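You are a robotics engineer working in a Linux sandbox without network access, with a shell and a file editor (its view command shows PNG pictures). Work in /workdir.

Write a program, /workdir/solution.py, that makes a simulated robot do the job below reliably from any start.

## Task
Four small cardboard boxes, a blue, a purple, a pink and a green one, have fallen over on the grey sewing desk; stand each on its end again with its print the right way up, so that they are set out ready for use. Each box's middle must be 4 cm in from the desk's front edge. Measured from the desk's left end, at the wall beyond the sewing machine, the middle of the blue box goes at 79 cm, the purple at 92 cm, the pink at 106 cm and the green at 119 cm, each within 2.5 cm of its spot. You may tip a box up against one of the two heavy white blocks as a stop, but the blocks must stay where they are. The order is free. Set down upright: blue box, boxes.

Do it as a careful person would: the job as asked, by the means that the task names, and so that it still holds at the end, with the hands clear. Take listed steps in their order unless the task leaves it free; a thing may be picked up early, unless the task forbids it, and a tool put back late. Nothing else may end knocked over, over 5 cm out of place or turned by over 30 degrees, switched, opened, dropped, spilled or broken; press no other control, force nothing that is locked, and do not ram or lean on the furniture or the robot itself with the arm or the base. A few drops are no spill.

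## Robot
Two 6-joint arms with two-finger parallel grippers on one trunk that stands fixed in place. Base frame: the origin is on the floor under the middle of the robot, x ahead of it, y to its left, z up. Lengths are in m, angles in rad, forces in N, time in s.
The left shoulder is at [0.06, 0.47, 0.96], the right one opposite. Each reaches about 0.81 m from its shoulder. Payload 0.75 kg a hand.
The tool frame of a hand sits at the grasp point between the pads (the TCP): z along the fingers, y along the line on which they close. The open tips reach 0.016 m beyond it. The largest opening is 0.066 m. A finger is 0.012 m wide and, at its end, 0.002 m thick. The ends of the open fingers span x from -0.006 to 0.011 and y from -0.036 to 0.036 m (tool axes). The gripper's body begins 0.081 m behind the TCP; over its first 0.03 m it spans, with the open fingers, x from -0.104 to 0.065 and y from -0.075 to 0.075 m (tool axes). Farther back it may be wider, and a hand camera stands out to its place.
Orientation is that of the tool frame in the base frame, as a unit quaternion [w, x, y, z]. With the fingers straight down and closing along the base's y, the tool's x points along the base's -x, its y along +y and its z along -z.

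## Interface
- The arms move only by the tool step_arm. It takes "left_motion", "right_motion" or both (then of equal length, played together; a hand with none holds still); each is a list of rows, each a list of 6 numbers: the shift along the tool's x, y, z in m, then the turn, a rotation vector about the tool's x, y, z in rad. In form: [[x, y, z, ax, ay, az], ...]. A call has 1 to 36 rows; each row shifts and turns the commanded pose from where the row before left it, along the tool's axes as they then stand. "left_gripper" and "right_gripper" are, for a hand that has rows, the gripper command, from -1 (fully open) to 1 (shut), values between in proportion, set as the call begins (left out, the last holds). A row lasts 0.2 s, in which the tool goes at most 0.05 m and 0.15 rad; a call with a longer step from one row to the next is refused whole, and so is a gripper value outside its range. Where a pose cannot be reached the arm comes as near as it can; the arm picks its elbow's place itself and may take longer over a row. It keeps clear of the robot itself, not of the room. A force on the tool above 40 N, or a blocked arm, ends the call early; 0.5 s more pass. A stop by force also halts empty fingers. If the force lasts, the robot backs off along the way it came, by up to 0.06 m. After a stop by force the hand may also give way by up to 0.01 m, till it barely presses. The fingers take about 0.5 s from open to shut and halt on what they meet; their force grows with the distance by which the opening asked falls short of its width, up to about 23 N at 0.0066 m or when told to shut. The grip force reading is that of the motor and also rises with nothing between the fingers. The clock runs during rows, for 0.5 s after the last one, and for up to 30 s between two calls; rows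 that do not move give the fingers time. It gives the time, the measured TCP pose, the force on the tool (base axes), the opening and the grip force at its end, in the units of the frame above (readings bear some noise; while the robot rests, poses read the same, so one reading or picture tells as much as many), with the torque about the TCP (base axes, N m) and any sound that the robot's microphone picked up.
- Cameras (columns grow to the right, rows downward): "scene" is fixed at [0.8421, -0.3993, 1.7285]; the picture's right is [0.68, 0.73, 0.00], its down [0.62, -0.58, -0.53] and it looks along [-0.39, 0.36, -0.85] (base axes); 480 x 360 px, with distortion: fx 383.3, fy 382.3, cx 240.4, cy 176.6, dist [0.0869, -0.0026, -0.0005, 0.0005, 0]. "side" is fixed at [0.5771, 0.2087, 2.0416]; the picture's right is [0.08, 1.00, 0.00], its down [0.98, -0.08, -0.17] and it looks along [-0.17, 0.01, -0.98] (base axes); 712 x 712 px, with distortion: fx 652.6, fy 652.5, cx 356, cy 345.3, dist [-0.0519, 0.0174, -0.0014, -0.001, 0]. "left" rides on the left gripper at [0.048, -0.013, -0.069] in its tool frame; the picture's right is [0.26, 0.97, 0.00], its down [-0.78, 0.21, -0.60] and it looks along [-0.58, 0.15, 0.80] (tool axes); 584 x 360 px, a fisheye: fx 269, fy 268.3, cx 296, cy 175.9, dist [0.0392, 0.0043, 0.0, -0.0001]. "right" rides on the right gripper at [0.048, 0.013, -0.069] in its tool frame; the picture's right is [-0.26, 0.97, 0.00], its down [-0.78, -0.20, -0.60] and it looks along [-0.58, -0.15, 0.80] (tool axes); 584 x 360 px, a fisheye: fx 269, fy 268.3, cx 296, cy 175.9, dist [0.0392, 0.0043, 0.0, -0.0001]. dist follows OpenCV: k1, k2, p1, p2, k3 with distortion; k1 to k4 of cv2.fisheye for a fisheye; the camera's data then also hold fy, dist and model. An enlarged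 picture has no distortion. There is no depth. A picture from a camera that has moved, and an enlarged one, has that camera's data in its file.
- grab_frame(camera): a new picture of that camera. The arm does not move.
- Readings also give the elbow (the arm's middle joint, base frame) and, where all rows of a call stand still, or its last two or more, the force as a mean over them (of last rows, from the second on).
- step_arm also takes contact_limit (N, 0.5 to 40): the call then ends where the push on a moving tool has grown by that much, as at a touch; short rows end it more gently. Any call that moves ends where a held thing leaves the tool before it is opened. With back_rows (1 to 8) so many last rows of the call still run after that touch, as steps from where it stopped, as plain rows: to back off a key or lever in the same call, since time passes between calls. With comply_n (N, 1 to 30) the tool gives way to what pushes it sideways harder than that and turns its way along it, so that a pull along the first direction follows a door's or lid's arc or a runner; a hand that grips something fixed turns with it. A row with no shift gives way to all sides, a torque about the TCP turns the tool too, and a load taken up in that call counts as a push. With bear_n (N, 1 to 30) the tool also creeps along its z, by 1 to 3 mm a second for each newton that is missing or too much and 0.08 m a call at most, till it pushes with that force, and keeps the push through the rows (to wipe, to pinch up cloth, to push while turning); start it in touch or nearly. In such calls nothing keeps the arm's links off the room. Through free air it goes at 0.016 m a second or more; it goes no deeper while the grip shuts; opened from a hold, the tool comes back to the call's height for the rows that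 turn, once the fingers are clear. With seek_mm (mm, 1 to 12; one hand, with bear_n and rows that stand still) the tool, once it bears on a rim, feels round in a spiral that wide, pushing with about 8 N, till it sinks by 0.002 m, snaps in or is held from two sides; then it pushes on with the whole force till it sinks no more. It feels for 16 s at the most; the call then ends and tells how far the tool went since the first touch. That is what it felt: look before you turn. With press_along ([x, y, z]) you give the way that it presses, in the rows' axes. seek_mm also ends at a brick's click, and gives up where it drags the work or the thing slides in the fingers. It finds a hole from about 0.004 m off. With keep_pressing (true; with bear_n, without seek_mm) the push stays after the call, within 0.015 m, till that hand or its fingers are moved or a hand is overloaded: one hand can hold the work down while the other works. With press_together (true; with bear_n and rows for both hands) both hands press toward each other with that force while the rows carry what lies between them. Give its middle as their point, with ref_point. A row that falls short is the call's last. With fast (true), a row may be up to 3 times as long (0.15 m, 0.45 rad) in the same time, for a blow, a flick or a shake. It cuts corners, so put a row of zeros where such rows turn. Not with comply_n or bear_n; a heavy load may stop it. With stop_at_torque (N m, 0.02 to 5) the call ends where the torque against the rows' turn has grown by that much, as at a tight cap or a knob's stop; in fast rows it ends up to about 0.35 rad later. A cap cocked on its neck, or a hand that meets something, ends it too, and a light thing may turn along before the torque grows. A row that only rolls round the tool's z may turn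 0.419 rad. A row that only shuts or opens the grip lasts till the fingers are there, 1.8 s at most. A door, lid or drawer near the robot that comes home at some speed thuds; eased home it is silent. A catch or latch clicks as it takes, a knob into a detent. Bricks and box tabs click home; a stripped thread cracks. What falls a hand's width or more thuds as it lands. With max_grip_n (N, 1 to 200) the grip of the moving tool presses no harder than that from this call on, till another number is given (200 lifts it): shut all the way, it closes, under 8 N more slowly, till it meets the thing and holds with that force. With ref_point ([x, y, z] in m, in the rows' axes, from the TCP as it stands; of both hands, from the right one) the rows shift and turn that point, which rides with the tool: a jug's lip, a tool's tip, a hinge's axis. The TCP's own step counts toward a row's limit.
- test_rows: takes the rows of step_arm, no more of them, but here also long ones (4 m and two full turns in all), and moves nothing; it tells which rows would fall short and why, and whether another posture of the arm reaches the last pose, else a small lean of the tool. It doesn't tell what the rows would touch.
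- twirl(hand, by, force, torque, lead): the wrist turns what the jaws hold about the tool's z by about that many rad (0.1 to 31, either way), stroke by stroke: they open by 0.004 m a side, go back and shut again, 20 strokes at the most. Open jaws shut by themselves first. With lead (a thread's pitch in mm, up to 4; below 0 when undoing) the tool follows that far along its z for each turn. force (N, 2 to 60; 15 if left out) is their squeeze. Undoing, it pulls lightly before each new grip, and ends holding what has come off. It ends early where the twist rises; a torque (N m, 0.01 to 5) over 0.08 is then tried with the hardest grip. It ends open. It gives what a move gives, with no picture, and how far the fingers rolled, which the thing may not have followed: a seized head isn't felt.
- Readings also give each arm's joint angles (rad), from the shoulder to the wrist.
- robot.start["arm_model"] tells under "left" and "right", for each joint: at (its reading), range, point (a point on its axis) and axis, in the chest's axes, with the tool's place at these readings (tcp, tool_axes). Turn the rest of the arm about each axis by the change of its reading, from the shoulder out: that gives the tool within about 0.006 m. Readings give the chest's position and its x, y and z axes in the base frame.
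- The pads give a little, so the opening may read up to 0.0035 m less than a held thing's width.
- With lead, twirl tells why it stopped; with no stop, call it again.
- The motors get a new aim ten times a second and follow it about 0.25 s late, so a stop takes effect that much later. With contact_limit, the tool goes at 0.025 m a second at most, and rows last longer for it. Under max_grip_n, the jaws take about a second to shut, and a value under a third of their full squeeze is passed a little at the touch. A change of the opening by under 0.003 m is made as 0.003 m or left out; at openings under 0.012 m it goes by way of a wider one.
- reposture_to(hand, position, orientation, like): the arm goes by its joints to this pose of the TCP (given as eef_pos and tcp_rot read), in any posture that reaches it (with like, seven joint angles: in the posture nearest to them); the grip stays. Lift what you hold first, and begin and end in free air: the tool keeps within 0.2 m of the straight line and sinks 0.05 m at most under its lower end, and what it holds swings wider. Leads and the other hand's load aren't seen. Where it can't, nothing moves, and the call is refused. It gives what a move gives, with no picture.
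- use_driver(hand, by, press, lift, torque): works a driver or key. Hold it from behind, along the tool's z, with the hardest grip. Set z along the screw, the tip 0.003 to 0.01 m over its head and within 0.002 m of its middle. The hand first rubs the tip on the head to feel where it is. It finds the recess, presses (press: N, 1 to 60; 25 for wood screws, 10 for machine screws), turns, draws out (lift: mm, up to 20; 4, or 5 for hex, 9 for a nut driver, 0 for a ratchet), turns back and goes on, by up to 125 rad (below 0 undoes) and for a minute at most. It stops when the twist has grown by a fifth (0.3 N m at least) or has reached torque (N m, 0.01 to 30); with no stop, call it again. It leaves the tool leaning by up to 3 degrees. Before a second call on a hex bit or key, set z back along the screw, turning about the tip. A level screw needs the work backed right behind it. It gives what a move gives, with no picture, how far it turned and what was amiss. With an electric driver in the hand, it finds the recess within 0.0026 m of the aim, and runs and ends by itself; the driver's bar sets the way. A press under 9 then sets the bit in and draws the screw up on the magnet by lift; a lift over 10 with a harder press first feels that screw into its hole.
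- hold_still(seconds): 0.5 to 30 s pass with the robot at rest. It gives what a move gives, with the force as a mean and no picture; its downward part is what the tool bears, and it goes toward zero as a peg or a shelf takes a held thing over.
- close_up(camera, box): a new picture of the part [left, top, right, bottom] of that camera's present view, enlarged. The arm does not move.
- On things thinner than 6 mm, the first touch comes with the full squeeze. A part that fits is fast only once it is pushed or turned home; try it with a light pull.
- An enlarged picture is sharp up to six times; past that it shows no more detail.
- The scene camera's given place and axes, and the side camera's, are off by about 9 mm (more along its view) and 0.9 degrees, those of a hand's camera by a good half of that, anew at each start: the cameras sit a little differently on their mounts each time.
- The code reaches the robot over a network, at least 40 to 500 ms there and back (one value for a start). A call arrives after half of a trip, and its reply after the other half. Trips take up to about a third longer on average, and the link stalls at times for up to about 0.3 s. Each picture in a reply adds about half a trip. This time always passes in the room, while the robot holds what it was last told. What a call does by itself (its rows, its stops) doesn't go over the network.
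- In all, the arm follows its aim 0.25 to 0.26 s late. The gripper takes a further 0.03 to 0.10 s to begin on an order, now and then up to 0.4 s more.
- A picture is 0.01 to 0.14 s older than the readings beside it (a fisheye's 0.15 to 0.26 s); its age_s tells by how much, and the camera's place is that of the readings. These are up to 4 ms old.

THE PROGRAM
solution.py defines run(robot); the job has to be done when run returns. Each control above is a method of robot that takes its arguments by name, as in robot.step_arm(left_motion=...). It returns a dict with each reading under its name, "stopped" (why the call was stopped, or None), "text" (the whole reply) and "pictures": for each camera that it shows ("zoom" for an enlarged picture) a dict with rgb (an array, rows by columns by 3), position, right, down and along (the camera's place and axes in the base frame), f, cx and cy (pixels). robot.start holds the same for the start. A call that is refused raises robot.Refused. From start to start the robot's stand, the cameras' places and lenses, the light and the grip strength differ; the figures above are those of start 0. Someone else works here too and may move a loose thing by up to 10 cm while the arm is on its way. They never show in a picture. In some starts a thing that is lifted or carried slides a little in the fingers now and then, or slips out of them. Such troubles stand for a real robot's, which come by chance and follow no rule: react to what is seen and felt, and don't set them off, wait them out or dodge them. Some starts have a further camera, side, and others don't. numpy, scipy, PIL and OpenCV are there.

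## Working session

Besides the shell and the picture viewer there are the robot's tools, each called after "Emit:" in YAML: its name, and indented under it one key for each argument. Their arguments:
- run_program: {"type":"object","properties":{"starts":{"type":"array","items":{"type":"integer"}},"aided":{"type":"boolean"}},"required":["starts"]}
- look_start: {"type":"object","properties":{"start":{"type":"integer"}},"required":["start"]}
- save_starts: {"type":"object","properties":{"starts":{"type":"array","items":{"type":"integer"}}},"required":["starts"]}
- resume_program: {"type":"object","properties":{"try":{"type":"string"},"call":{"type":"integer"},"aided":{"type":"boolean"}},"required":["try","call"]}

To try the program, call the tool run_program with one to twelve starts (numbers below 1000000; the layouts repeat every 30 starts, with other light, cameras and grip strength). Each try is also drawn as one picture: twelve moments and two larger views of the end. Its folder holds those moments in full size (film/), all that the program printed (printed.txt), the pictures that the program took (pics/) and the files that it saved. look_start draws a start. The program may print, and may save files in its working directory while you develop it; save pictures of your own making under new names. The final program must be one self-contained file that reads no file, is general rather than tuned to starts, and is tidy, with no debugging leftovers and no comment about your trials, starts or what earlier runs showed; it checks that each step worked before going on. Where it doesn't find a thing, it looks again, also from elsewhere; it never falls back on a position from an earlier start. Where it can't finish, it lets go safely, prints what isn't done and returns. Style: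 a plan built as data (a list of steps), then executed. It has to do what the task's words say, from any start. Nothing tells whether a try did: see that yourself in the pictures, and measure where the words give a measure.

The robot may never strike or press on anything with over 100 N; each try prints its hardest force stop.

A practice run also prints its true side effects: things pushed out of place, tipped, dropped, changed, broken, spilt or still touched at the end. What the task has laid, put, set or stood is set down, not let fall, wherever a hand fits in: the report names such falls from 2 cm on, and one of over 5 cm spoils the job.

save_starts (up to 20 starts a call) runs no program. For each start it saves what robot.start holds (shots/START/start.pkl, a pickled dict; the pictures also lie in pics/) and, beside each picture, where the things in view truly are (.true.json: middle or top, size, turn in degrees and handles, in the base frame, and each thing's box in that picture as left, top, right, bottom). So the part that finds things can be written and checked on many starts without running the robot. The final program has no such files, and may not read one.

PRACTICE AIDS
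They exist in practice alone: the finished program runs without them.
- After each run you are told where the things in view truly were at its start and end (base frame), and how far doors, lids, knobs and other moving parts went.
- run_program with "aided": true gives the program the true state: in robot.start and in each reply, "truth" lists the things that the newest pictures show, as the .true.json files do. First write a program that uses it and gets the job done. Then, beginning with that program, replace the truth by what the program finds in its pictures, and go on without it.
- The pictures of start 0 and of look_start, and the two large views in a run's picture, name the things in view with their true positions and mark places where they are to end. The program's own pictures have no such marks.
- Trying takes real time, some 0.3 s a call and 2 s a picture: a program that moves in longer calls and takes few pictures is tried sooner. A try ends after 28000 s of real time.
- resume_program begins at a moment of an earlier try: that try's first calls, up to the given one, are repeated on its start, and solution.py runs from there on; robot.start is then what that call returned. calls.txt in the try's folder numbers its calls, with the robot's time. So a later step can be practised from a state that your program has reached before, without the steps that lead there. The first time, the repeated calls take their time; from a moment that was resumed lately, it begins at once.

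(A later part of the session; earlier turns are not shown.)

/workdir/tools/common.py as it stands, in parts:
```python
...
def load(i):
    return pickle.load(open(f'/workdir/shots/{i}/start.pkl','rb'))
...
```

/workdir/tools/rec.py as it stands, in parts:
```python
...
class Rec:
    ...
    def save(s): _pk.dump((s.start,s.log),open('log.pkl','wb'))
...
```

View /workdir/view/m.png

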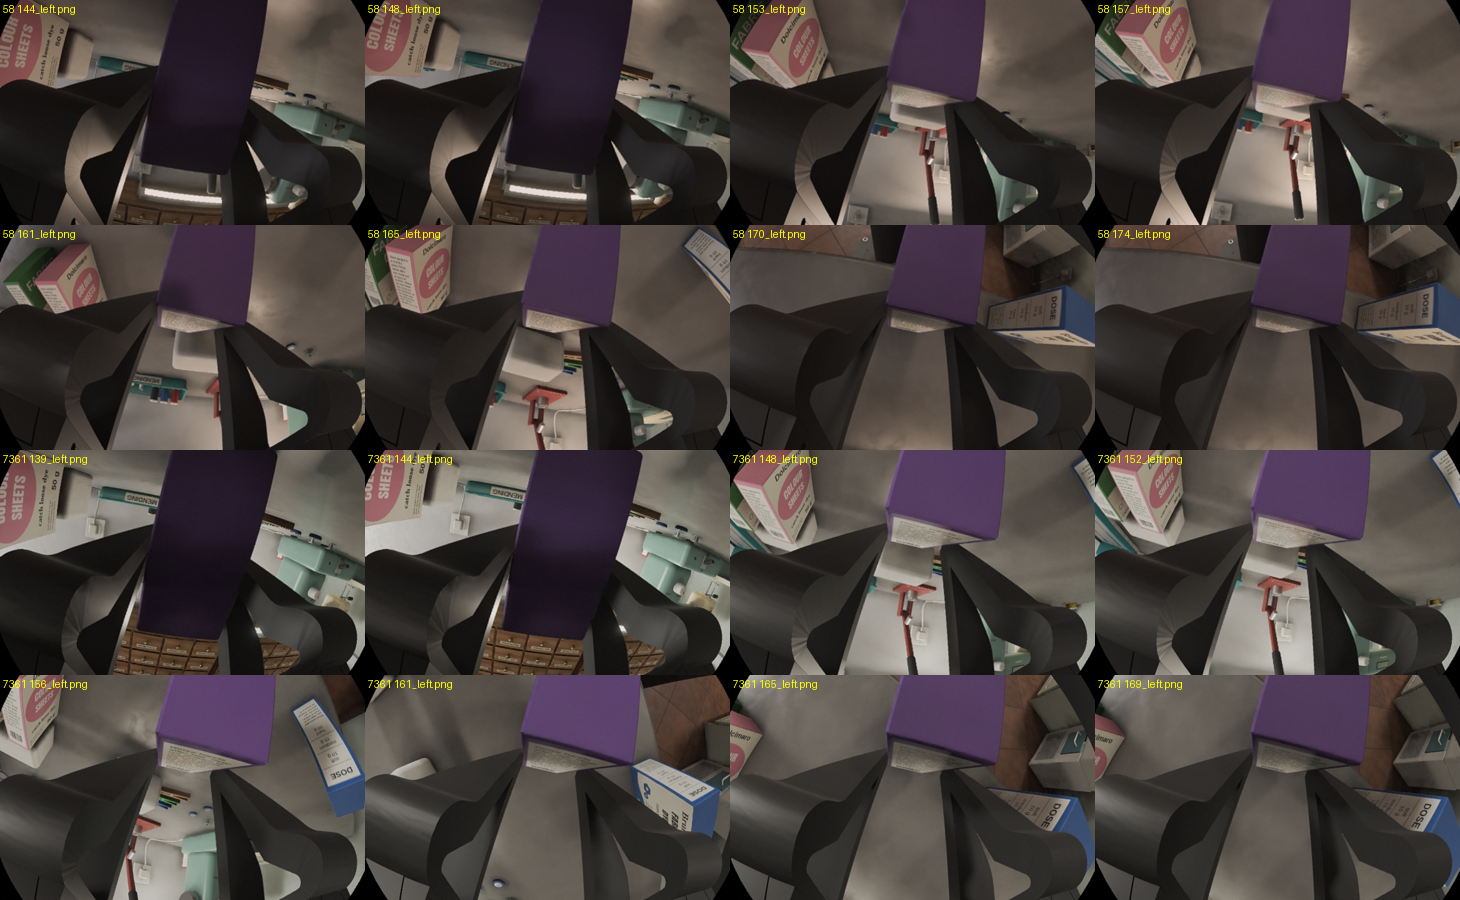

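```bash
cd /workdir && python3 - <<'EOF'
import glob, json, collections
lay = collections.defaultdict(list)
for d in glob.glob('shots/*'):
    s = int(d.split('/')[-1])
    for f in glob.glob(d + '/**/*.true.json', recursive=True):
        t = json.load(open(f))
        things = t if isinstance(t, list) else t.get('things', t)
        tops = [tuple(round(v, 2) for v in th['top'][:2]) for th in things if 'desk front' in str(th.get('name', '')) and 'top' in th]
        if tops:
            lay[tops[0]].append(s); break
for k, v in lay.items(): print(k, sorted(v), sorted({s % 30 for s in v}))
EOF
cat > tools/slides.py <<'EOF'
"""usage: slides.py RUN...: jumps of the held box's coloured area between successive hand pictures"""
import sys, glob, json
import numpy as np, cv2
from PIL import Image
HUES = {"blue": 218, "purple": 266, "pink": 346, "green": 124}
def mask(f, hue):
    rgb = cv2.GaussianBlur(np.float32(Image.open(f).convert("RGB")), (0, 0), 2) + 2
    r, g, b = np.moveaxis(rgb, 2, 0) / rgb.mean(axis=2)
    c = ((2 * r - g - b) / 3 + 1j * (g - b) / 3 ** .5) * np.exp(-1j * np.radians(hue))
    return ((c.real > 0.12) & (np.abs(c.imag) < 0.55 * c.real))[:, 230:400]
for run in sys.argv[1:]:
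    for d in sorted(glob.glob(f"runs/{int(run):03d}_start*"), key=lambda d: int(d.split("start")[1])):
        out = []
        for side in ("left", "right"):
            fs = sorted(glob.glob(f"{d}/pics/*_{side}.png"))
            ns = [int(f.split("/")[-1][:3]) for f in fs]
            for i in range(2, len(fs)):
                if ns[i] - ns[i - 1] > 7 or ns[i] < 70: continue
                for colour, hue in HUES.items():
                    a, b = mask(fs[i - 1], hue), mask(fs[i], hue)
                    if a.mean() > 0.28:
                        iou = (a & b).sum() / (a | b).sum()
                        if iou < 0.86: out.append(f"{colour}@{ns[i]}{side[0]}:{iou:.2f}")
        print(d.split("_")[-1], *out)
EOF
python3 tools/slides.py 24 25
```

```text
(0.47, 0.23) [0, 3, 6, 9, 30, 33, 36, 39, 3003, 60006, 90009, 123456] [0, 3, 6, 9]
(0.42, 0.18) [2, 5, 8, 11, 13, 15, 17, 18, 19, 20, 21, 22, 23, 24, 25, 26, 27, 28, 29, 32, 35, 38, 1001, 2002, 5005, 70007, 80008, 100010, 210011, 320012, 430013, 650015, 654321, 760016, 870017, 980018] [2, 5, 8, 11, 13, 15, 17, 18, 19, 20, 21, 22, 23, 24, 25, 26, 27, 28, 29]
(0.42, 0.23) [1, 4, 7, 10, 12, 14, 16, 31, 34, 37, 4004, 540014] [1, 4, 7, 10, 12, 14, 16]
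start44 purple@146l:0.86 purple@151l:0.73 purple@155l:0.80 purple@159l:0.62 purple@165l:0.42
start45
start46
start47 purple@150l:0.82 purple@159l:0.08 green@199r:0.76
start48
start49
start50
start51 purple@156l:0.84
start52
start53 purple@157l:0.05
start54 purple@152l:0.85 purple@161l:0.28 pink@238r:0.78
start55
start56
start57 purple@153l:0.80 purple@157l:0.68 purple@161l:0.12 pink@248r:0.55
start58 purple@153l:0.72 purple@161l:0.30 pink@246r:0.71
start59
start7361 purple@148l:0.38
start19482 purple@162l:0.65 purple@166l:0.01
start88213 purple@163l:0.68
start204775
start391046 purple@162l:0.85
start517838 purple@150l:0.84 purple@159l:0.77 purple@163l:0.84
start742919
start905127
```

Emit:
run_program:
  starts: [60,63,66,69,61,64,30090,45123,271836,600219,67,840072]

```text
start 60: the program ran to its end; ended at 453 s after 227 calls; force stops 0; side effects: none; picture: runs/026_start60/film.png
truly, at the start (base frame, m): fabric dye box middle [0.537, 0.176, 0.755], turned 92.0 degrees; desk front top [0.47, 0.23, 0.72], turned -90.0 degrees; fabric dye box middle [0.539, -0.08, 0.755], turned 1.0 degrees; fabric dye box middle [0.54, 0.12, 0.755], turned 159.0 degrees; colour sheets box middle [0.54, -0.02, 0.755], turned -167.0 degrees
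truly, at the end (base frame, m): fabric dye box middle [0.378, 0.249, 0.772], turned 90.0 degrees; desk front top [0.47, 0.23, 0.72], turned -90.0 degrees; fabric dye box middle [0.38, -0.152, 0.772], turned -90.0 degrees; fabric dye box middle [0.378, 0.119, 0.772], turned -90.0 degrees; colour sheets box middle [0.381, -0.021, 0.772], turned -90.0 degrees
truly, parts that move: clothes peg jaw turns from 0 (shut) to 18 (open) degrees: -0 at the start, -0 to -0 on the way, -0 at the end; right sewing drawer slides from 0 (shut) to 360 (open) mm: 0 at the start, 0 to 0 on the way, 0 at the end; clothes peg jaw turns from 0 (shut) to 18 (open) degrees: -0 at the start, -0 to -0 on the way, -0 at the end; clothes peg jaw turns from 0 (shut) to 18 (open) degrees: -0 at the start, -0 to -0 on the way, -0 at the end; contact plate of the iron dock slides from 0 (shut) to 4 (open) mm: -0 at the start, -0 to -0 on the way, -0 at the end; top desk drawer slides from 0 (shut) to 400 (open) mm: 0 at the start, 0 to 0 on the way, 0 at the end; stitch dial turns from 0 (shut) to 180 (open) degrees: 0 at the start, 0 to 0 on the way, 0 at the end; clutch dial turns from 0 (shut) to 90 (open) degrees: 0 at the start, 0 to 0 on the way, 0 at the end
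all four boxes stand on their spots

start 63: the program ran to its end; ended at 381 s after 224 calls; force stops 0; side effects: none; picture: runs/026_start63/film.png
truly, at the start (base frame, m): fabric dye box middle [0.537, 0.176, 0.755], turned -88.0 degrees; desk front top [0.47, 0.23, 0.72], turned -90.0 degrees; fabric dye box middle [0.539, -0.08, 0.755], turned 88.0 degrees; fabric dye box middle [0.54, 0.12, 0.755], turned 159.0 degrees; colour sheets box middle [0.54, -0.02, 0.755], turned -167.0 degrees
truly, at the end (base frame, m): fabric dye box middle [0.38, 0.248, 0.772], turned 91.0 degrees; desk front top [0.47, 0.23, 0.72], turned -90.0 degrees; fabric dye box middle [0.377, -0.155, 0.772], turned -90.0 degrees; fabric dye box middle [0.378, 0.118, 0.772], turned -89.0 degrees; colour sheets box middle [0.379, -0.024, 0.772], turned -89.0 degrees
truly, parts that move: clothes peg jaw turns from 0 (shut) to 18 (open) degrees: -0 at the start, -0 to -0 on the way, -0 at the end; right sewing drawer slides from 0 (shut) to 360 (open) mm: 0 at the start, 0 to 0 on the way, 0 at the end; clothes peg jaw turns from 0 (shut) to 18 (open) degrees: -0 at the start, -0 to -0 on the way, -0 at the end; clothes peg jaw turns from 0 (shut) to 18 (open) degrees: -0 at the start, -0 to -0 on the way, -0 at the end; contact plate of the iron dock slides from 0 (shut) to 4 (open) mm: -0 at the start, -0 to -0 on the way, -0 at the end; top desk drawer slides from 0 (shut) to 400 (open) mm: 0 at the start, 0 to 0 on the way, 0 at the end; stitch dial turns from 0 (shut) to 180 (open) degrees: 0 at the start, 0 to 0 on the way, 0 at the end; clutch dial turns from 0 (shut) to 90 (open) degrees: 0 at the start, 0 to 0 on the way, 0 at the end
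all four boxes stand on their spots

start 66: the program ran to its end; ended at 415 s after 228 calls; force stops 0; side effects: none; picture: runs/026_start66/film.png
truly, at the start (base frame, m): fabric dye box middle [0.537, 0.176, 0.755], turned 92.0 degrees; desk front top [0.47, 0.23, 0.72], turned -90.0 degrees; fabric dye box middle [0.539, -0.08, 0.755], turned 2.0 degrees; fabric dye box middle [0.54, 0.12, 0.755], turned 159.0 degrees; colour sheets box middle [0.54, -0.02, 0.755], turned -167.0 degrees
truly, at the end (base frame, m): fabric dye box middle [0.382, 0.246, 0.772], turned 90.0 degrees; desk front top [0.47, 0.23, 0.72], turned -90.0 degrees; fabric dye box middle [0.382, -0.153, 0.772], turned -90.0 degrees; fabric dye box middle [0.381, 0.115, 0.772], turned -90.0 degrees; colour sheets box middle [0.38, -0.024, 0.772], turned -90.0 degrees
truly, parts that move: clothes peg jaw turns from 0 (shut) to 18 (open) degrees: -0 at the start, -0 to -0 on the way, -0 at the end; right sewing drawer slides from 0 (shut) to 360 (open) mm: 0 at the start, 0 to 0 on the way, 0 at the end; clothes peg jaw turns from 0 (shut) to 18 (open) degrees: -0 at the start, -0 to -0 on the way, -0 at the end; clothes peg jaw turns from 0 (shut) to 18 (open) degrees: -0 at the start, -0 to -0 on the way, -0 at the end; contact plate of the iron dock slides from 0 (shut) to 4 (open) mm: -0 at the start, -0 to -0 on the way, -0 at the end; stitch dial turns from 0 (shut) to 180 (open) degrees: 0 at the start, 0 to 0 on the way, 0 at the end; clutch dial turns from 0 (shut) to 90 (open) degrees: 0 at the start, 0 to 0 on the way, 0 at the end; sewing machine handwheel turns from 0 (shut) to 360 (open) degrees: -0 at the start, -0 to -0 on the way, -0 at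 the end
all four boxes stand on their spots

start 69: the program ran to its end; ended at 350 s after 226 calls; force stops 0; side effects: none; picture: runs/026_start69/film.png
truly, at the start (base frame, m): fabric dye box middle [0.537, 0.176, 0.755], turned 92.0 degrees; desk front top [0.47, 0.23, 0.72], turned -90.0 degrees; fabric dye box middle [0.539, -0.08, 0.755], turned 1.0 degrees; fabric dye box middle [0.54, 0.12, 0.755], turned 159.0 degrees; colour sheets box middle [0.54, -0.02, 0.755], turned -167.0 degrees; salt block middle [0.64, 0.15, 0.75], turned -90.0 degrees
truly, at the end (base frame, m): fabric dye box middle [0.38, 0.239, 0.772], turned 89.0 degrees; desk front top [0.47, 0.23, 0.72], turned -90.0 degrees; fabric dye box middle [0.38, -0.158, 0.772], turned -90.0 degrees; fabric dye box middle [0.379, 0.111, 0.772], turned -91.0 degrees; colour sheets box middle [0.38, -0.027, 0.772], turned -89.0 degrees
truly, parts that move: clothes peg jaw turns from 0 (shut) to 18 (open) degrees: -0 at the start, -0 to -0 on the way, -0 at the end; right sewing drawer slides from 0 (shut) to 360 (open) mm: 0 at the start, 0 to 0 on the way, 0 at the end; clothes peg jaw turns from 0 (shut) to 18 (open) degrees: -0 at the start, -0 to -0 on the way, -0 at the end; clothes peg jaw turns from 0 (shut) to 18 (open) degrees: -0 at the start, -0 to -0 on the way, -0 at the end; contact plate of the iron dock slides from 0 (shut) to 4 (open) mm: -0 at the start, -0 to -0 on the way, -0 at the end; top desk drawer slides from 0 (shut) to 400 (open) mm: 0 at the start, 0 to 0 on the way, 0 at the end; stitch dial turns from 0 (shut) to 180 (open) degrees: 0 at the start, 0 to 0 on the way, 0 at the end; clutch dial turns from 0 (shut) to 90 (open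) degrees: 0 at the start, 0 to 0 on the way, 0 at the end
all four boxes stand on their spots

start 61: the program ran to its end; ended at 361 s after 224 calls; force stops 0; side effects: none; picture: runs/026_start61/film.png
truly, at the start (base frame, m): fabric dye box middle [0.487, 0.176, 0.755], turned -88.0 degrees; desk front top [0.42, 0.23, 0.72], turned -90.0 degrees; fabric dye box middle [0.489, -0.08, 0.755], turned 88.0 degrees; fabric dye box middle [0.49, 0.12, 0.755], turned 159.0 degrees; colour sheets box middle [0.49, -0.02, 0.755], turned -167.0 degrees; salt block middle [0.59, -0.05, 0.75], turned -90.0 degrees; salt block middle [0.59, 0.15, 0.75], turned -90.0 degrees
truly, at the end (base frame, m): fabric dye box middle [0.333, 0.262, 0.772], turned 90.0 degrees; desk front top [0.42, 0.23, 0.72], turned -90.0 degrees; fabric dye box middle [0.33, -0.136, 0.772], turned -90.0 degrees; fabric dye box middle [0.332, 0.132, 0.772], turned -90.0 degrees; colour sheets box middle [0.331, -0.007, 0.772], turned -90.0 degrees
truly, parts that move: clothes peg jaw turns from 0 (shut) to 18 (open) degrees: -0 at the start, -0 to -0 on the way, -0 at the end; right sewing drawer slides from 0 (shut) to 360 (open) mm: 0 at the start, 0 to 0 on the way, 0 at the end; clothes peg jaw turns from 0 (shut) to 18 (open) degrees: -0 at the start, -0 to -0 on the way, -0 at the end; clothes peg jaw turns from 0 (shut) to 18 (open) degrees: -0 at the start, -0 to -0 on the way, -0 at the end; contact plate of the iron dock slides from 0 (shut) to 4 (open) mm: -0 at the start, -0 to -0 on the way, -0 at the end; top desk drawer slides from 0 (shut) to 400 (open) mm: 0 at the start, 0 to 0 on the way, 0 at the end; clothes peg jaw turns from 0 (shut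) to 18 (open) degrees: -0 at the start, -0 to -0 on the way, -0 at the end; stitch dial turns from 0 (shut) to 180 (open) degrees: 0 at the start, 0 to 0 on the way, 0 at the end
all four boxes stand on their spots

start 64: the program ran to its end; ended at 450 s after 229 calls; force stops 0; side effects: none; picture: runs/026_start64/film.png
truly, at the start (base frame, m): fabric dye box middle [0.487, 0.176, 0.755], turned -88.0 degrees; desk front top [0.42, 0.23, 0.72], turned -90.0 degrees; fabric dye box middle [0.489, -0.08, 0.755], turned 88.0 degrees; fabric dye box middle [0.49, 0.12, 0.755], turned 159.0 degrees; colour sheets box middle [0.49, -0.02, 0.755], turned -167.0 degrees; salt block middle [0.59, 0.15, 0.75], turned -90.0 degrees; clothes peg middle [0.585, 0.229, 0.725], turned -74.0 degrees; clothes peg jaw middle [0.594, 0.23, 0.725], turned to -0.0 degrees (shut 0.0, open 18.0); clothes peg middle [0.615, 0.229, 0.725], turned -82.0 degrees; fabric-wrapped button blank middle [0.59, 0.33, 0.723], turned -90.0 degrees; clothes peg jaw middle [0.624, 0.228, 0.725], turned to -0.0 degrees (shut 0.0, open 18.0); salt block middle [0.59, -0.05, 0.75], turned -90.0 degrees; clothes peg middle [0.645, 0.23, 0.725], turned -90.0 degrees; stitch dial middle [0.678, 0.505, 0.945], turned to 0.0 degrees (shut 0.0, open 180.0)
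truly, at the end (base frame, m): fabric dye box middle [0.328, 0.249, 0.772], turned 90.0 degrees; desk front top [0.42, 0.23, 0.72], turned -90.0 degrees; fabric dye box middle [0.327, -0.151, 0.772], turned -90.0 degrees; fabric dye box middle [0.328, 0.118, 0.772], turned -89.0 degrees; colour sheets box middle [0.331, -0.021, 0.772], turned -90.0 degrees
truly, parts that move: clothes peg jaw turns from 0 (shut) to 18 (open) degrees: -0 at the start, -0 to -0 on the way, -0 at the end; clothes peg jaw turns from 0 (shut) to 18 (open) degrees: -0 at the start, -0 to -0 on the way, -0 at the end; stitch dial turns from 0 (shut) to 180 (open) degrees: 0 at the start, 0 to 0 on the way, 0 at the end; right sewing drawer slides from 0 (shut) to 360 (open) mm: 0 at the start, 0 to 0 on the way, 0 at the end; clothes peg jaw turns from 0 (shut) to 18 (open) degrees: -0 at the start, -0 to -0 on the way, -0 at the end; contact plate of the iron dock slides from 0 (shut) to 4 (open) mm: -0 at the start, -0 to -0 on the way, -0 at the end; top desk drawer slides from 0 (shut) to 400 (open) mm: 0 at the start, 0 to 0 on the way, 0 at the end; clothes peg jaw turns from 0 (shut) to 18 (open) degrees: -0 at the start, -0 to -0 on the way, -0 at the end
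all four boxes stand on their spots

start 30090: the program ran to its end; ended at 349 s after 226 calls; force stops 0; side effects: none; picture: runs/026_start30090/film.png
truly, at the start (base frame, m): fabric dye box middle [0.537, 0.176, 0.755], turned 92.0 degrees; desk front top [0.47, 0.23, 0.72], turned -90.0 degrees; fabric dye box middle [0.539, -0.08, 0.755], turned 88.0 degrees; fabric dye box middle [0.54, 0.12, 0.755], turned 159.0 degrees; colour sheets box middle [0.54, -0.02, 0.755], turned -167.0 degrees
truly, at the end (base frame, m): fabric dye box middle [0.379, 0.248, 0.772], turned 90.0 degrees; desk front top [0.47, 0.23, 0.72], turned -90.0 degrees; fabric dye box middle [0.381, -0.153, 0.772], turned -91.0 degrees; fabric dye box middle [0.38, 0.12, 0.772], turned -90.0 degrees; colour sheets box middle [0.379, -0.022, 0.772], turned -90.0 degrees
truly, parts that move: clothes peg jaw turns from 0 (shut) to 18 (open) degrees: -0 at the start, -0 to -0 on the way, -0 at the end; right sewing drawer slides from 0 (shut) to 360 (open) mm: 0 at the start, 0 to 0 on the way, 0 at the end; clothes peg jaw turns from 0 (shut) to 18 (open) degrees: -0 at the start, -0 to -0 on the way, -0 at the end; clothes peg jaw turns from 0 (shut) to 18 (open) degrees: -0 at the start, -0 to -0 on the way, -0 at the end; contact plate of the iron dock slides from 0 (shut) to 4 (open) mm: -0 at the start, -0 to -0 on the way, -0 at the end; top desk drawer slides from 0 (shut) to 400 (open) mm: 0 at the start, 0 to 0 on the way, 0 at the end; stitch dial turns from 0 (shut) to 180 (open) degrees: 0 at the start, 0 to 0 on the way, 0 at the end; clutch dial turns from 0 (shut) to 90 (open) degrees: 0 at the start, 0 to 0 on the way, 0 at the end
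all four boxes stand on their spots

start 45123: the program ran to its end; ended at 385 s after 223 calls; force stops 0; side effects: none; picture: runs/026_start45123/film.png
truly, at the start (base frame, m): fabric dye box middle [0.537, 0.176, 0.755], turned 92.0 degrees; desk front top [0.47, 0.23, 0.72], turned -90.0 degrees; fabric dye box middle [0.539, -0.08, 0.755], turned 88.0 degrees; fabric dye box middle [0.54, 0.12, 0.755], turned 159.0 degrees; colour sheets box middle [0.54, -0.02, 0.755], turned -167.0 degrees
truly, at the end (base frame, m): fabric dye box middle [0.381, 0.246, 0.772], turned 90.0 degrees; desk front top [0.47, 0.23, 0.72], turned -90.0 degrees; fabric dye box middle [0.376, -0.155, 0.772], turned -89.0 degrees; fabric dye box middle [0.379, 0.117, 0.772], turned -90.0 degrees; colour sheets box middle [0.377, -0.024, 0.772], turned -89.0 degrees
truly, parts that move: clothes peg jaw turns from 0 (shut) to 18 (open) degrees: -0 at the start, -0 to -0 on the way, -0 at the end; right sewing drawer slides from 0 (shut) to 360 (open) mm: 0 at the start, 0 to 0 on the way, 0 at the end; clothes peg jaw turns from 0 (shut) to 18 (open) degrees: -0 at the start, -0 to -0 on the way, -0 at the end; clothes peg jaw turns from 0 (shut) to 18 (open) degrees: -0 at the start, -0 to -0 on the way, -0 at the end; contact plate of the iron dock slides from 0 (shut) to 4 (open) mm: -0 at the start, -0 to -0 on the way, -0 at the end; stitch dial turns from 0 (shut) to 180 (open) degrees: 0 at the start, 0 to 0 on the way, 0 at the end; clutch dial turns from 0 (shut) to 90 (open) degrees: 0 at the start, 0 to 0 on the way, 0 at the end; sewing machine handwheel turns from 0 (shut) to 360 (open) degrees: -0 at the start, -0 to -0 on the way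, -0 at the end
all four boxes stand on their spots

start 271836: the program ran to its end; ended at 385 s after 225 calls; force stops 0; side effects: none; picture: runs/026_start271836/film.png
truly, at the start (base frame, m): fabric dye box middle [0.537, 0.176, 0.755], turned 92.0 degrees; desk front top [0.47, 0.23, 0.72], turned -90.0 degrees; fabric dye box middle [0.539, -0.08, 0.755], turned 88.0 degrees; fabric dye box middle [0.54, 0.12, 0.755], turned 159.0 degrees; colour sheets box middle [0.54, -0.02, 0.755], turned -167.0 degrees; salt block middle [0.64, 0.15, 0.75], turned -90.0 degrees
truly, at the end (base frame, m): fabric dye box middle [0.377, 0.253, 0.772], turned 90.0 degrees; desk front top [0.47, 0.23, 0.72], turned -90.0 degrees; fabric dye box middle [0.377, -0.148, 0.772], turned -90.0 degrees; fabric dye box middle [0.378, 0.122, 0.772], turned -90.0 degrees; colour sheets box middle [0.38, -0.017, 0.772], turned -91.0 degrees
truly, parts that move: clothes peg jaw turns from 0 (shut) to 18 (open) degrees: -0 at the start, -0 to -0 on the way, -0 at the end; right sewing drawer slides from 0 (shut) to 360 (open) mm: 0 at the start, 0 to 0 on the way, 0 at the end; clothes peg jaw turns from 0 (shut) to 18 (open) degrees: -0 at the start, -0 to -0 on the way, -0 at the end; clothes peg jaw turns from 0 (shut) to 18 (open) degrees: -0 at the start, -0 to -0 on the way, -0 at the end; contact plate of the iron dock slides from 0 (shut) to 4 (open) mm: -0 at the start, -0 to -0 on the way, -0 at the end; top desk drawer slides from 0 (shut) to 400 (open) mm: 0 at the start, 0 to 0 on the way, 0 at the end; stitch dial turns from 0 (shut) to 180 (open) degrees: 0 at the start, 0 to 0 on the way, 0 at the end; clutch dial turns from 0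 (shut) to 90 (open) degrees: 0 at the start, 0 to 0 on the way, 0 at the end
all four boxes stand on their spots

start 600219: the program ran to its end; ended at 383 s after 224 calls; force stops 0; side effects: none; picture: runs/026_start600219/film.png
truly, at the start (base frame, m): fabric dye box middle [0.537, 0.176, 0.755], turned 92.0 degrees; desk front top [0.47, 0.23, 0.72], turned -90.0 degrees; fabric dye box middle [0.539, -0.08, 0.755], turned 88.0 degrees; fabric dye box middle [0.54, 0.12, 0.755], turned 159.0 degrees; colour sheets box middle [0.54, -0.02, 0.755], turned -167.0 degrees
truly, at the end (base frame, m): fabric dye box middle [0.381, 0.24, 0.772], turned 90.0 degrees; desk front top [0.47, 0.23, 0.72], turned -90.0 degrees; fabric dye box middle [0.381, -0.162, 0.772], turned -90.0 degrees; fabric dye box middle [0.381, 0.108, 0.772], turned -90.0 degrees; colour sheets box middle [0.382, -0.031, 0.772], turned -90.0 degrees
truly, parts that move: clothes peg jaw turns from 0 (shut) to 18 (open) degrees: -0 at the start, -0 to -0 on the way, -0 at the end; right sewing drawer slides from 0 (shut) to 360 (open) mm: 0 at the start, 0 to 0 on the way, 0 at the end; clothes peg jaw turns from 0 (shut) to 18 (open) degrees: -0 at the start, -0 to -0 on the way, -0 at the end; clothes peg jaw turns from 0 (shut) to 18 (open) degrees: -0 at the start, -0 to -0 on the way, -0 at the end; contact plate of the iron dock slides from 0 (shut) to 4 (open) mm: -0 at the start, -0 to -0 on the way, -0 at the end; top desk drawer slides from 0 (shut) to 400 (open) mm: 0 at the start, 0 to 0 on the way, 0 at the end; stitch dial turns from 0 (shut) to 180 (open) degrees: 0 at the start, 0 to 0 on the way, 0 at the end; clutch dial turns from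 0 (shut) to 90 (open) degrees: 0 at the start, 0 to 0 on the way, 0 at the end
all four boxes stand on their spots

start 67: the program ran to its end; ended at 411 s after 227 calls; force stops 0; side effects: none; picture: runs/026_start67/film.png
truly, at the start (base frame, m): fabric dye box middle [0.487, 0.176, 0.755], turned -88.0 degrees; desk front top [0.42, 0.23, 0.72], turned -90.0 degrees; fabric dye box middle [0.489, -0.08, 0.755], turned 88.0 degrees; fabric dye box middle [0.49, 0.12, 0.755], turned 159.0 degrees; colour sheets box middle [0.49, -0.02, 0.755], turned -167.0 degrees; salt block middle [0.59, -0.05, 0.75], turned -90.0 degrees
truly, at the end (base frame, m): fabric dye box middle [0.328, 0.25, 0.772], turned 90.0 degrees; desk front top [0.42, 0.23, 0.72], turned -90.0 degrees; fabric dye box middle [0.328, -0.15, 0.772], turned -90.0 degrees; fabric dye box middle [0.328, 0.118, 0.772], turned -91.0 degrees; colour sheets box middle [0.329, -0.019, 0.772], turned -90.0 degrees
truly, parts that move: clothes peg jaw turns from 0 (shut) to 18 (open) degrees: -0 at the start, -0 to -0 on the way, -0 at the end; right sewing drawer slides from 0 (shut) to 360 (open) mm: 0 at the start, 0 to 0 on the way, 0 at the end; clothes peg jaw turns from 0 (shut) to 18 (open) degrees: -0 at the start, -0 to -0 on the way, -0 at the end; clothes peg jaw turns from 0 (shut) to 18 (open) degrees: -0 at the start, -0 to -0 on the way, -0 at the end; contact plate of the iron dock slides from 0 (shut) to 4 (open) mm: -0 at the start, -0 to -0 on the way, -0 at the end; top desk drawer slides from 0 (shut) to 400 (open) mm: 0 at the start, 0 to 0 on the way, 0 at the end; clothes peg jaw turns from 0 (shut) to 18 (open) degrees: -0 at the start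, -0 to -0 on the way, -0 at the end; stitch dial turns from 0 (shut) to 180 (open) degrees: 0 at the start, 0 to 0 on the way, 0 at the end
all four boxes stand on their spots

start 840072: the program ran to its end; ended at 414 s after 224 calls; force stops 0; side effects: none; picture: runs/026_start840072/film.png
truly, at the start (base frame, m): fabric dye box middle [0.487, 0.176, 0.755], turned 92.0 degrees; desk front top [0.42, 0.23, 0.72], turned -90.0 degrees; fabric dye box middle [0.489, -0.08, 0.755], turned 88.0 degrees; fabric dye box middle [0.49, 0.12, 0.755], turned 159.0 degrees; colour sheets box middle [0.49, -0.02, 0.755], turned -167.0 degrees; salt block middle [0.59, 0.15, 0.75], turned -90.0 degrees; clothes peg middle [0.585, 0.229, 0.725], turned -74.0 degrees; clothes peg jaw middle [0.594, 0.23, 0.725], turned to -0.0 degrees (shut 0.0, open 18.0)
truly, at the end (base frame, m): fabric dye box middle [0.331, 0.242, 0.772], turned 90.0 degrees; desk front top [0.42, 0.23, 0.72], turned -90.0 degrees; fabric dye box middle [0.332, -0.157, 0.772], turned -89.0 degrees; fabric dye box middle [0.332, 0.114, 0.772], turned -90.0 degrees; colour sheets box middle [0.331, -0.027, 0.772], turned -89.0 degrees
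truly, parts that move: clothes peg jaw turns from 0 (shut) to 18 (open) degrees: -0 at the start, -0 to -0 on the way, -0 at the end; clothes peg jaw turns from 0 (shut) to 18 (open) degrees: -0 at the start, -0 to -0 on the way, -0 at the end; right sewing drawer slides from 0 (shut) to 360 (open) mm: 0 at the start, 0 to 0 on the way, 0 at the end; clothes peg jaw turns from 0 (shut) to 18 (open) degrees: -0 at the start, -0 to -0 on the way, -0 at the end; clothes peg jaw turns from 0 (shut) to 18 (open) degrees: -0 at the start, -0 to -0 on the way, -0 at the end; contact plate of the iron dock slides from 0 (shut) to 4 (open) mm: -0 at the start, -0 to -0 on the way, -0 at the end; top desk drawer slides from 0 (shut) to 400 (open) mm: 0 at the start, 0 to 0 on the way, 0 at the end; stitch dial turns from 0 (shut) to 180 (open) degrees: 0 at the start, 0 to 0 on the way, 0 at the end
all four boxes stand on their spots
```

```bash
cd /workdir; python3 tools/ends.py 26; cmp solution.py runs/026_start60/solution.py && cmp solution.py runs/024_start44/solution.py && echo same; grep -n -i -E "truth|open\(|pickle|debug|trial|start [0-9]|run [0-9]|imwrite|\.save" solution.py; grep -n "print(" solution.py; cat runs/02[456]_start*/printed.txt | sort | uniq -c
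```

```text
same
1503:                print(f"{trouble}; looking again")
1513:        print("not done: " + ", ".join(left) if left else "all four boxes stand on their spots")
1538:            print(stuck)
1541:            print(trouble)
     36 all four boxes stand on their spots
      1 the right arm was stopped in row 6 (right hand): the held thing left the tool; looking again
```

View /workdir/view/ends.png

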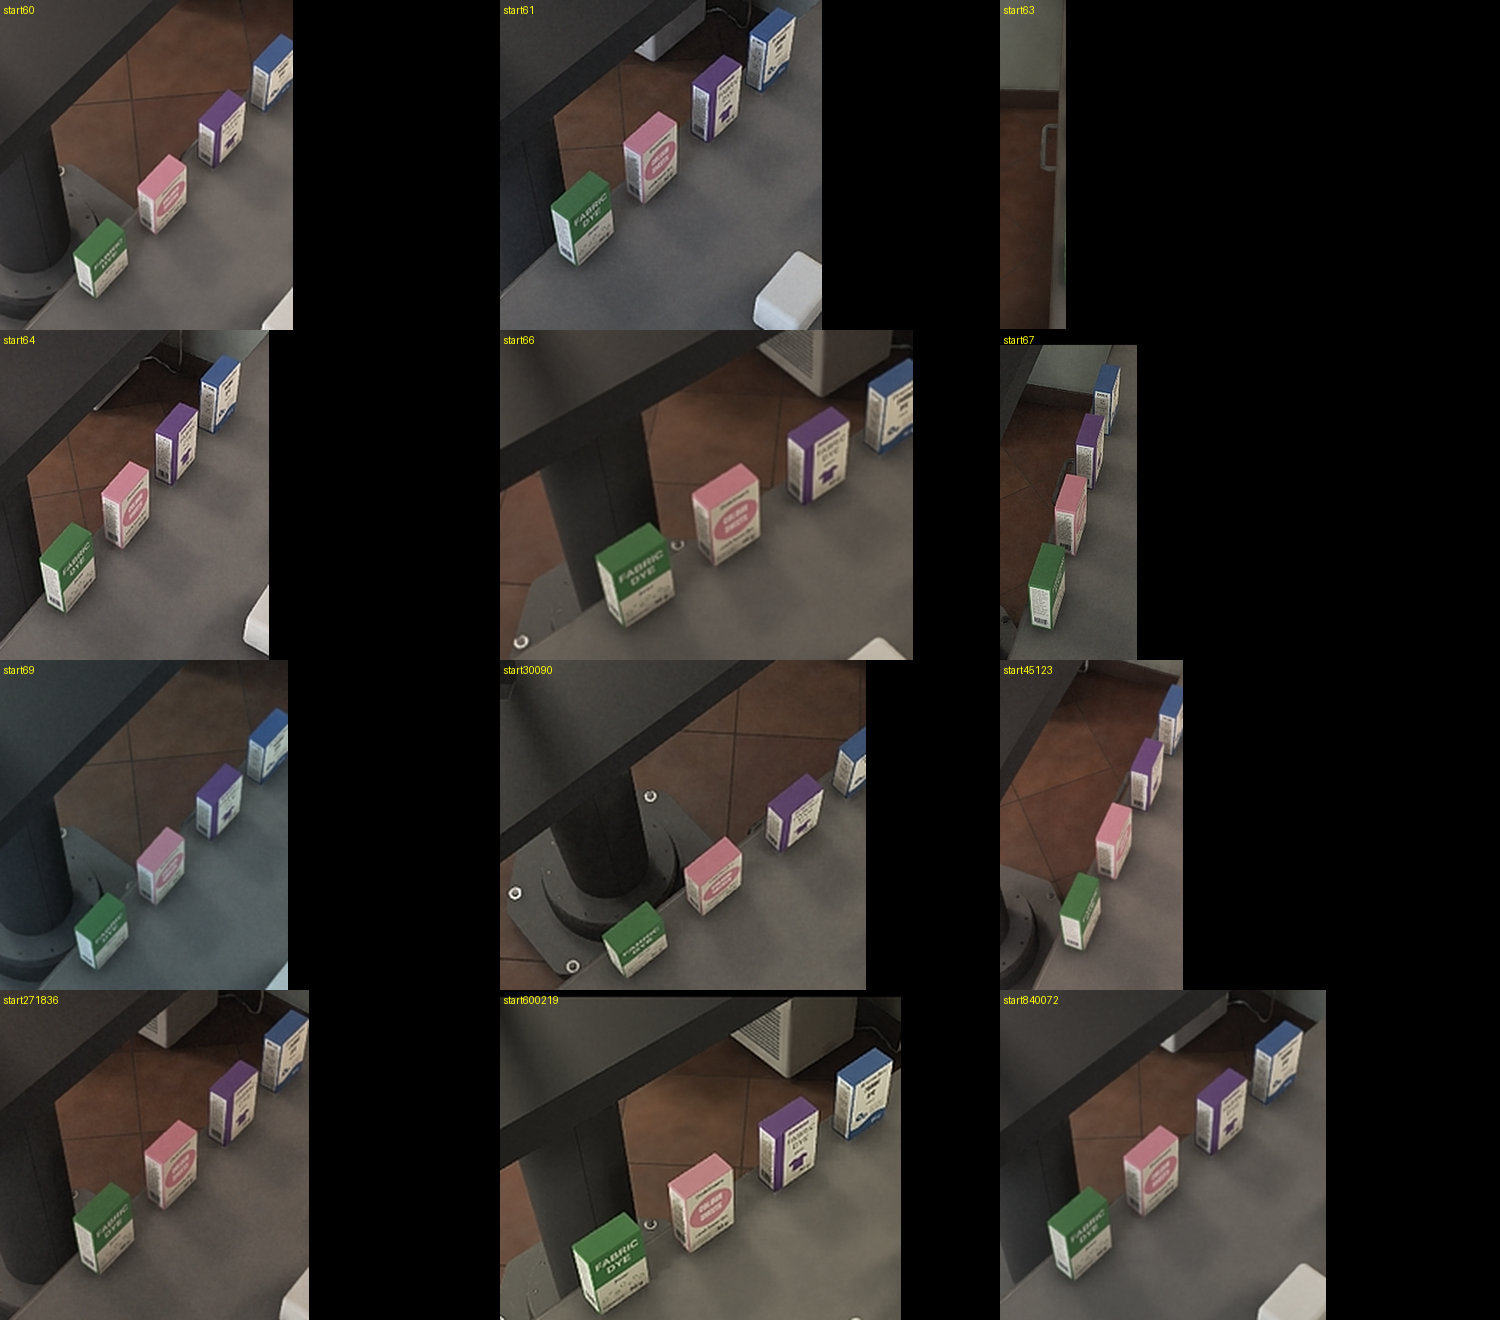

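```bash
cd /workdir && python3 - <<'EOF'
from PIL import Image
import glob
fs = sorted(glob.glob('runs/026_start63/pics/*_zoom.png'))[-2:]
sheet = Image.new('RGB', (1500, 760))
for i, f in enumerate(fs):
    im = Image.open(f); s = 750 / max(im.size)
    sheet.paste(im.resize((int(im.width * s), int(im.height * s)), Image.LANCZOS), (750 * i, 0))
sheet.save('view/m.png')
EOF
```

```text
(no output)
```

View /workdir/view/m.png

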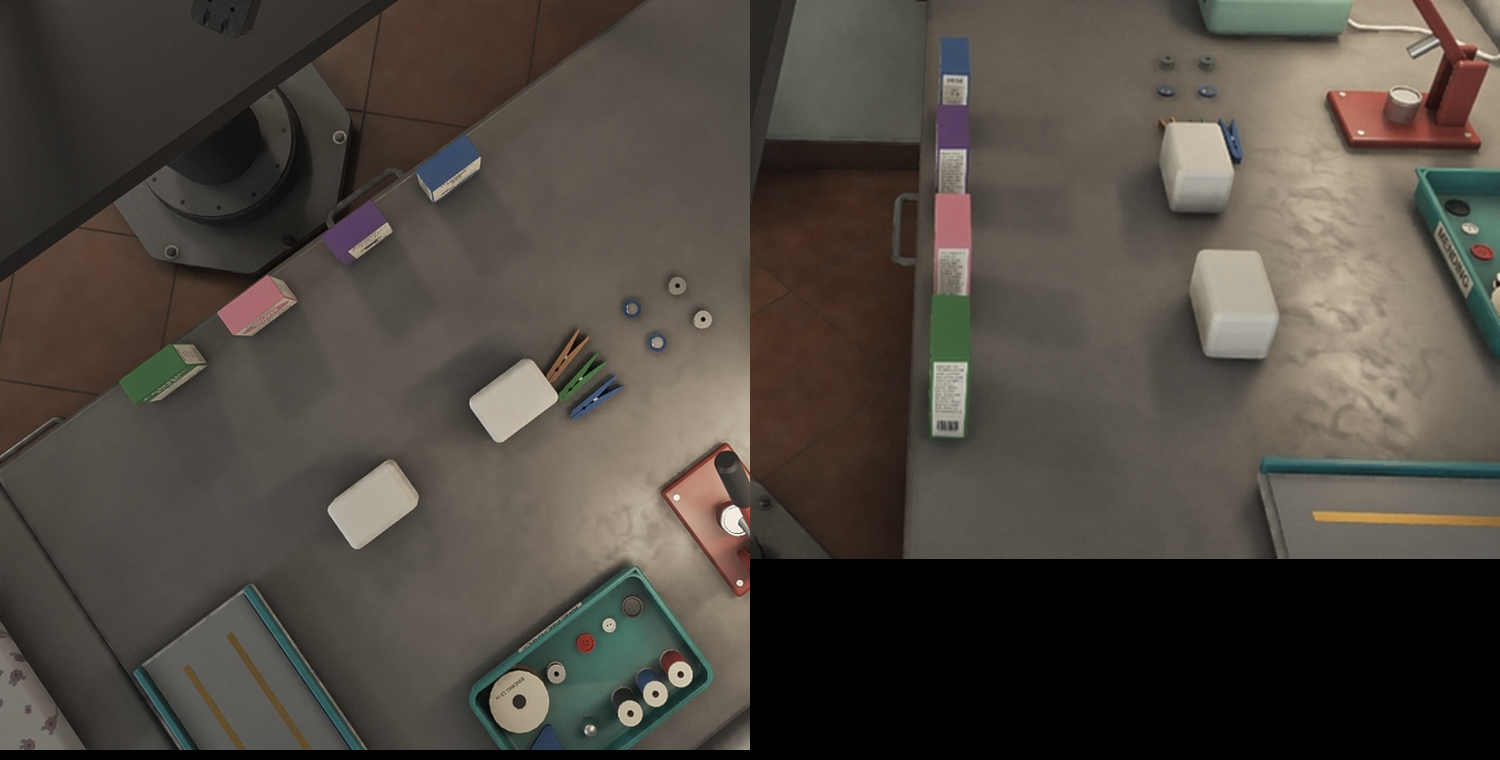

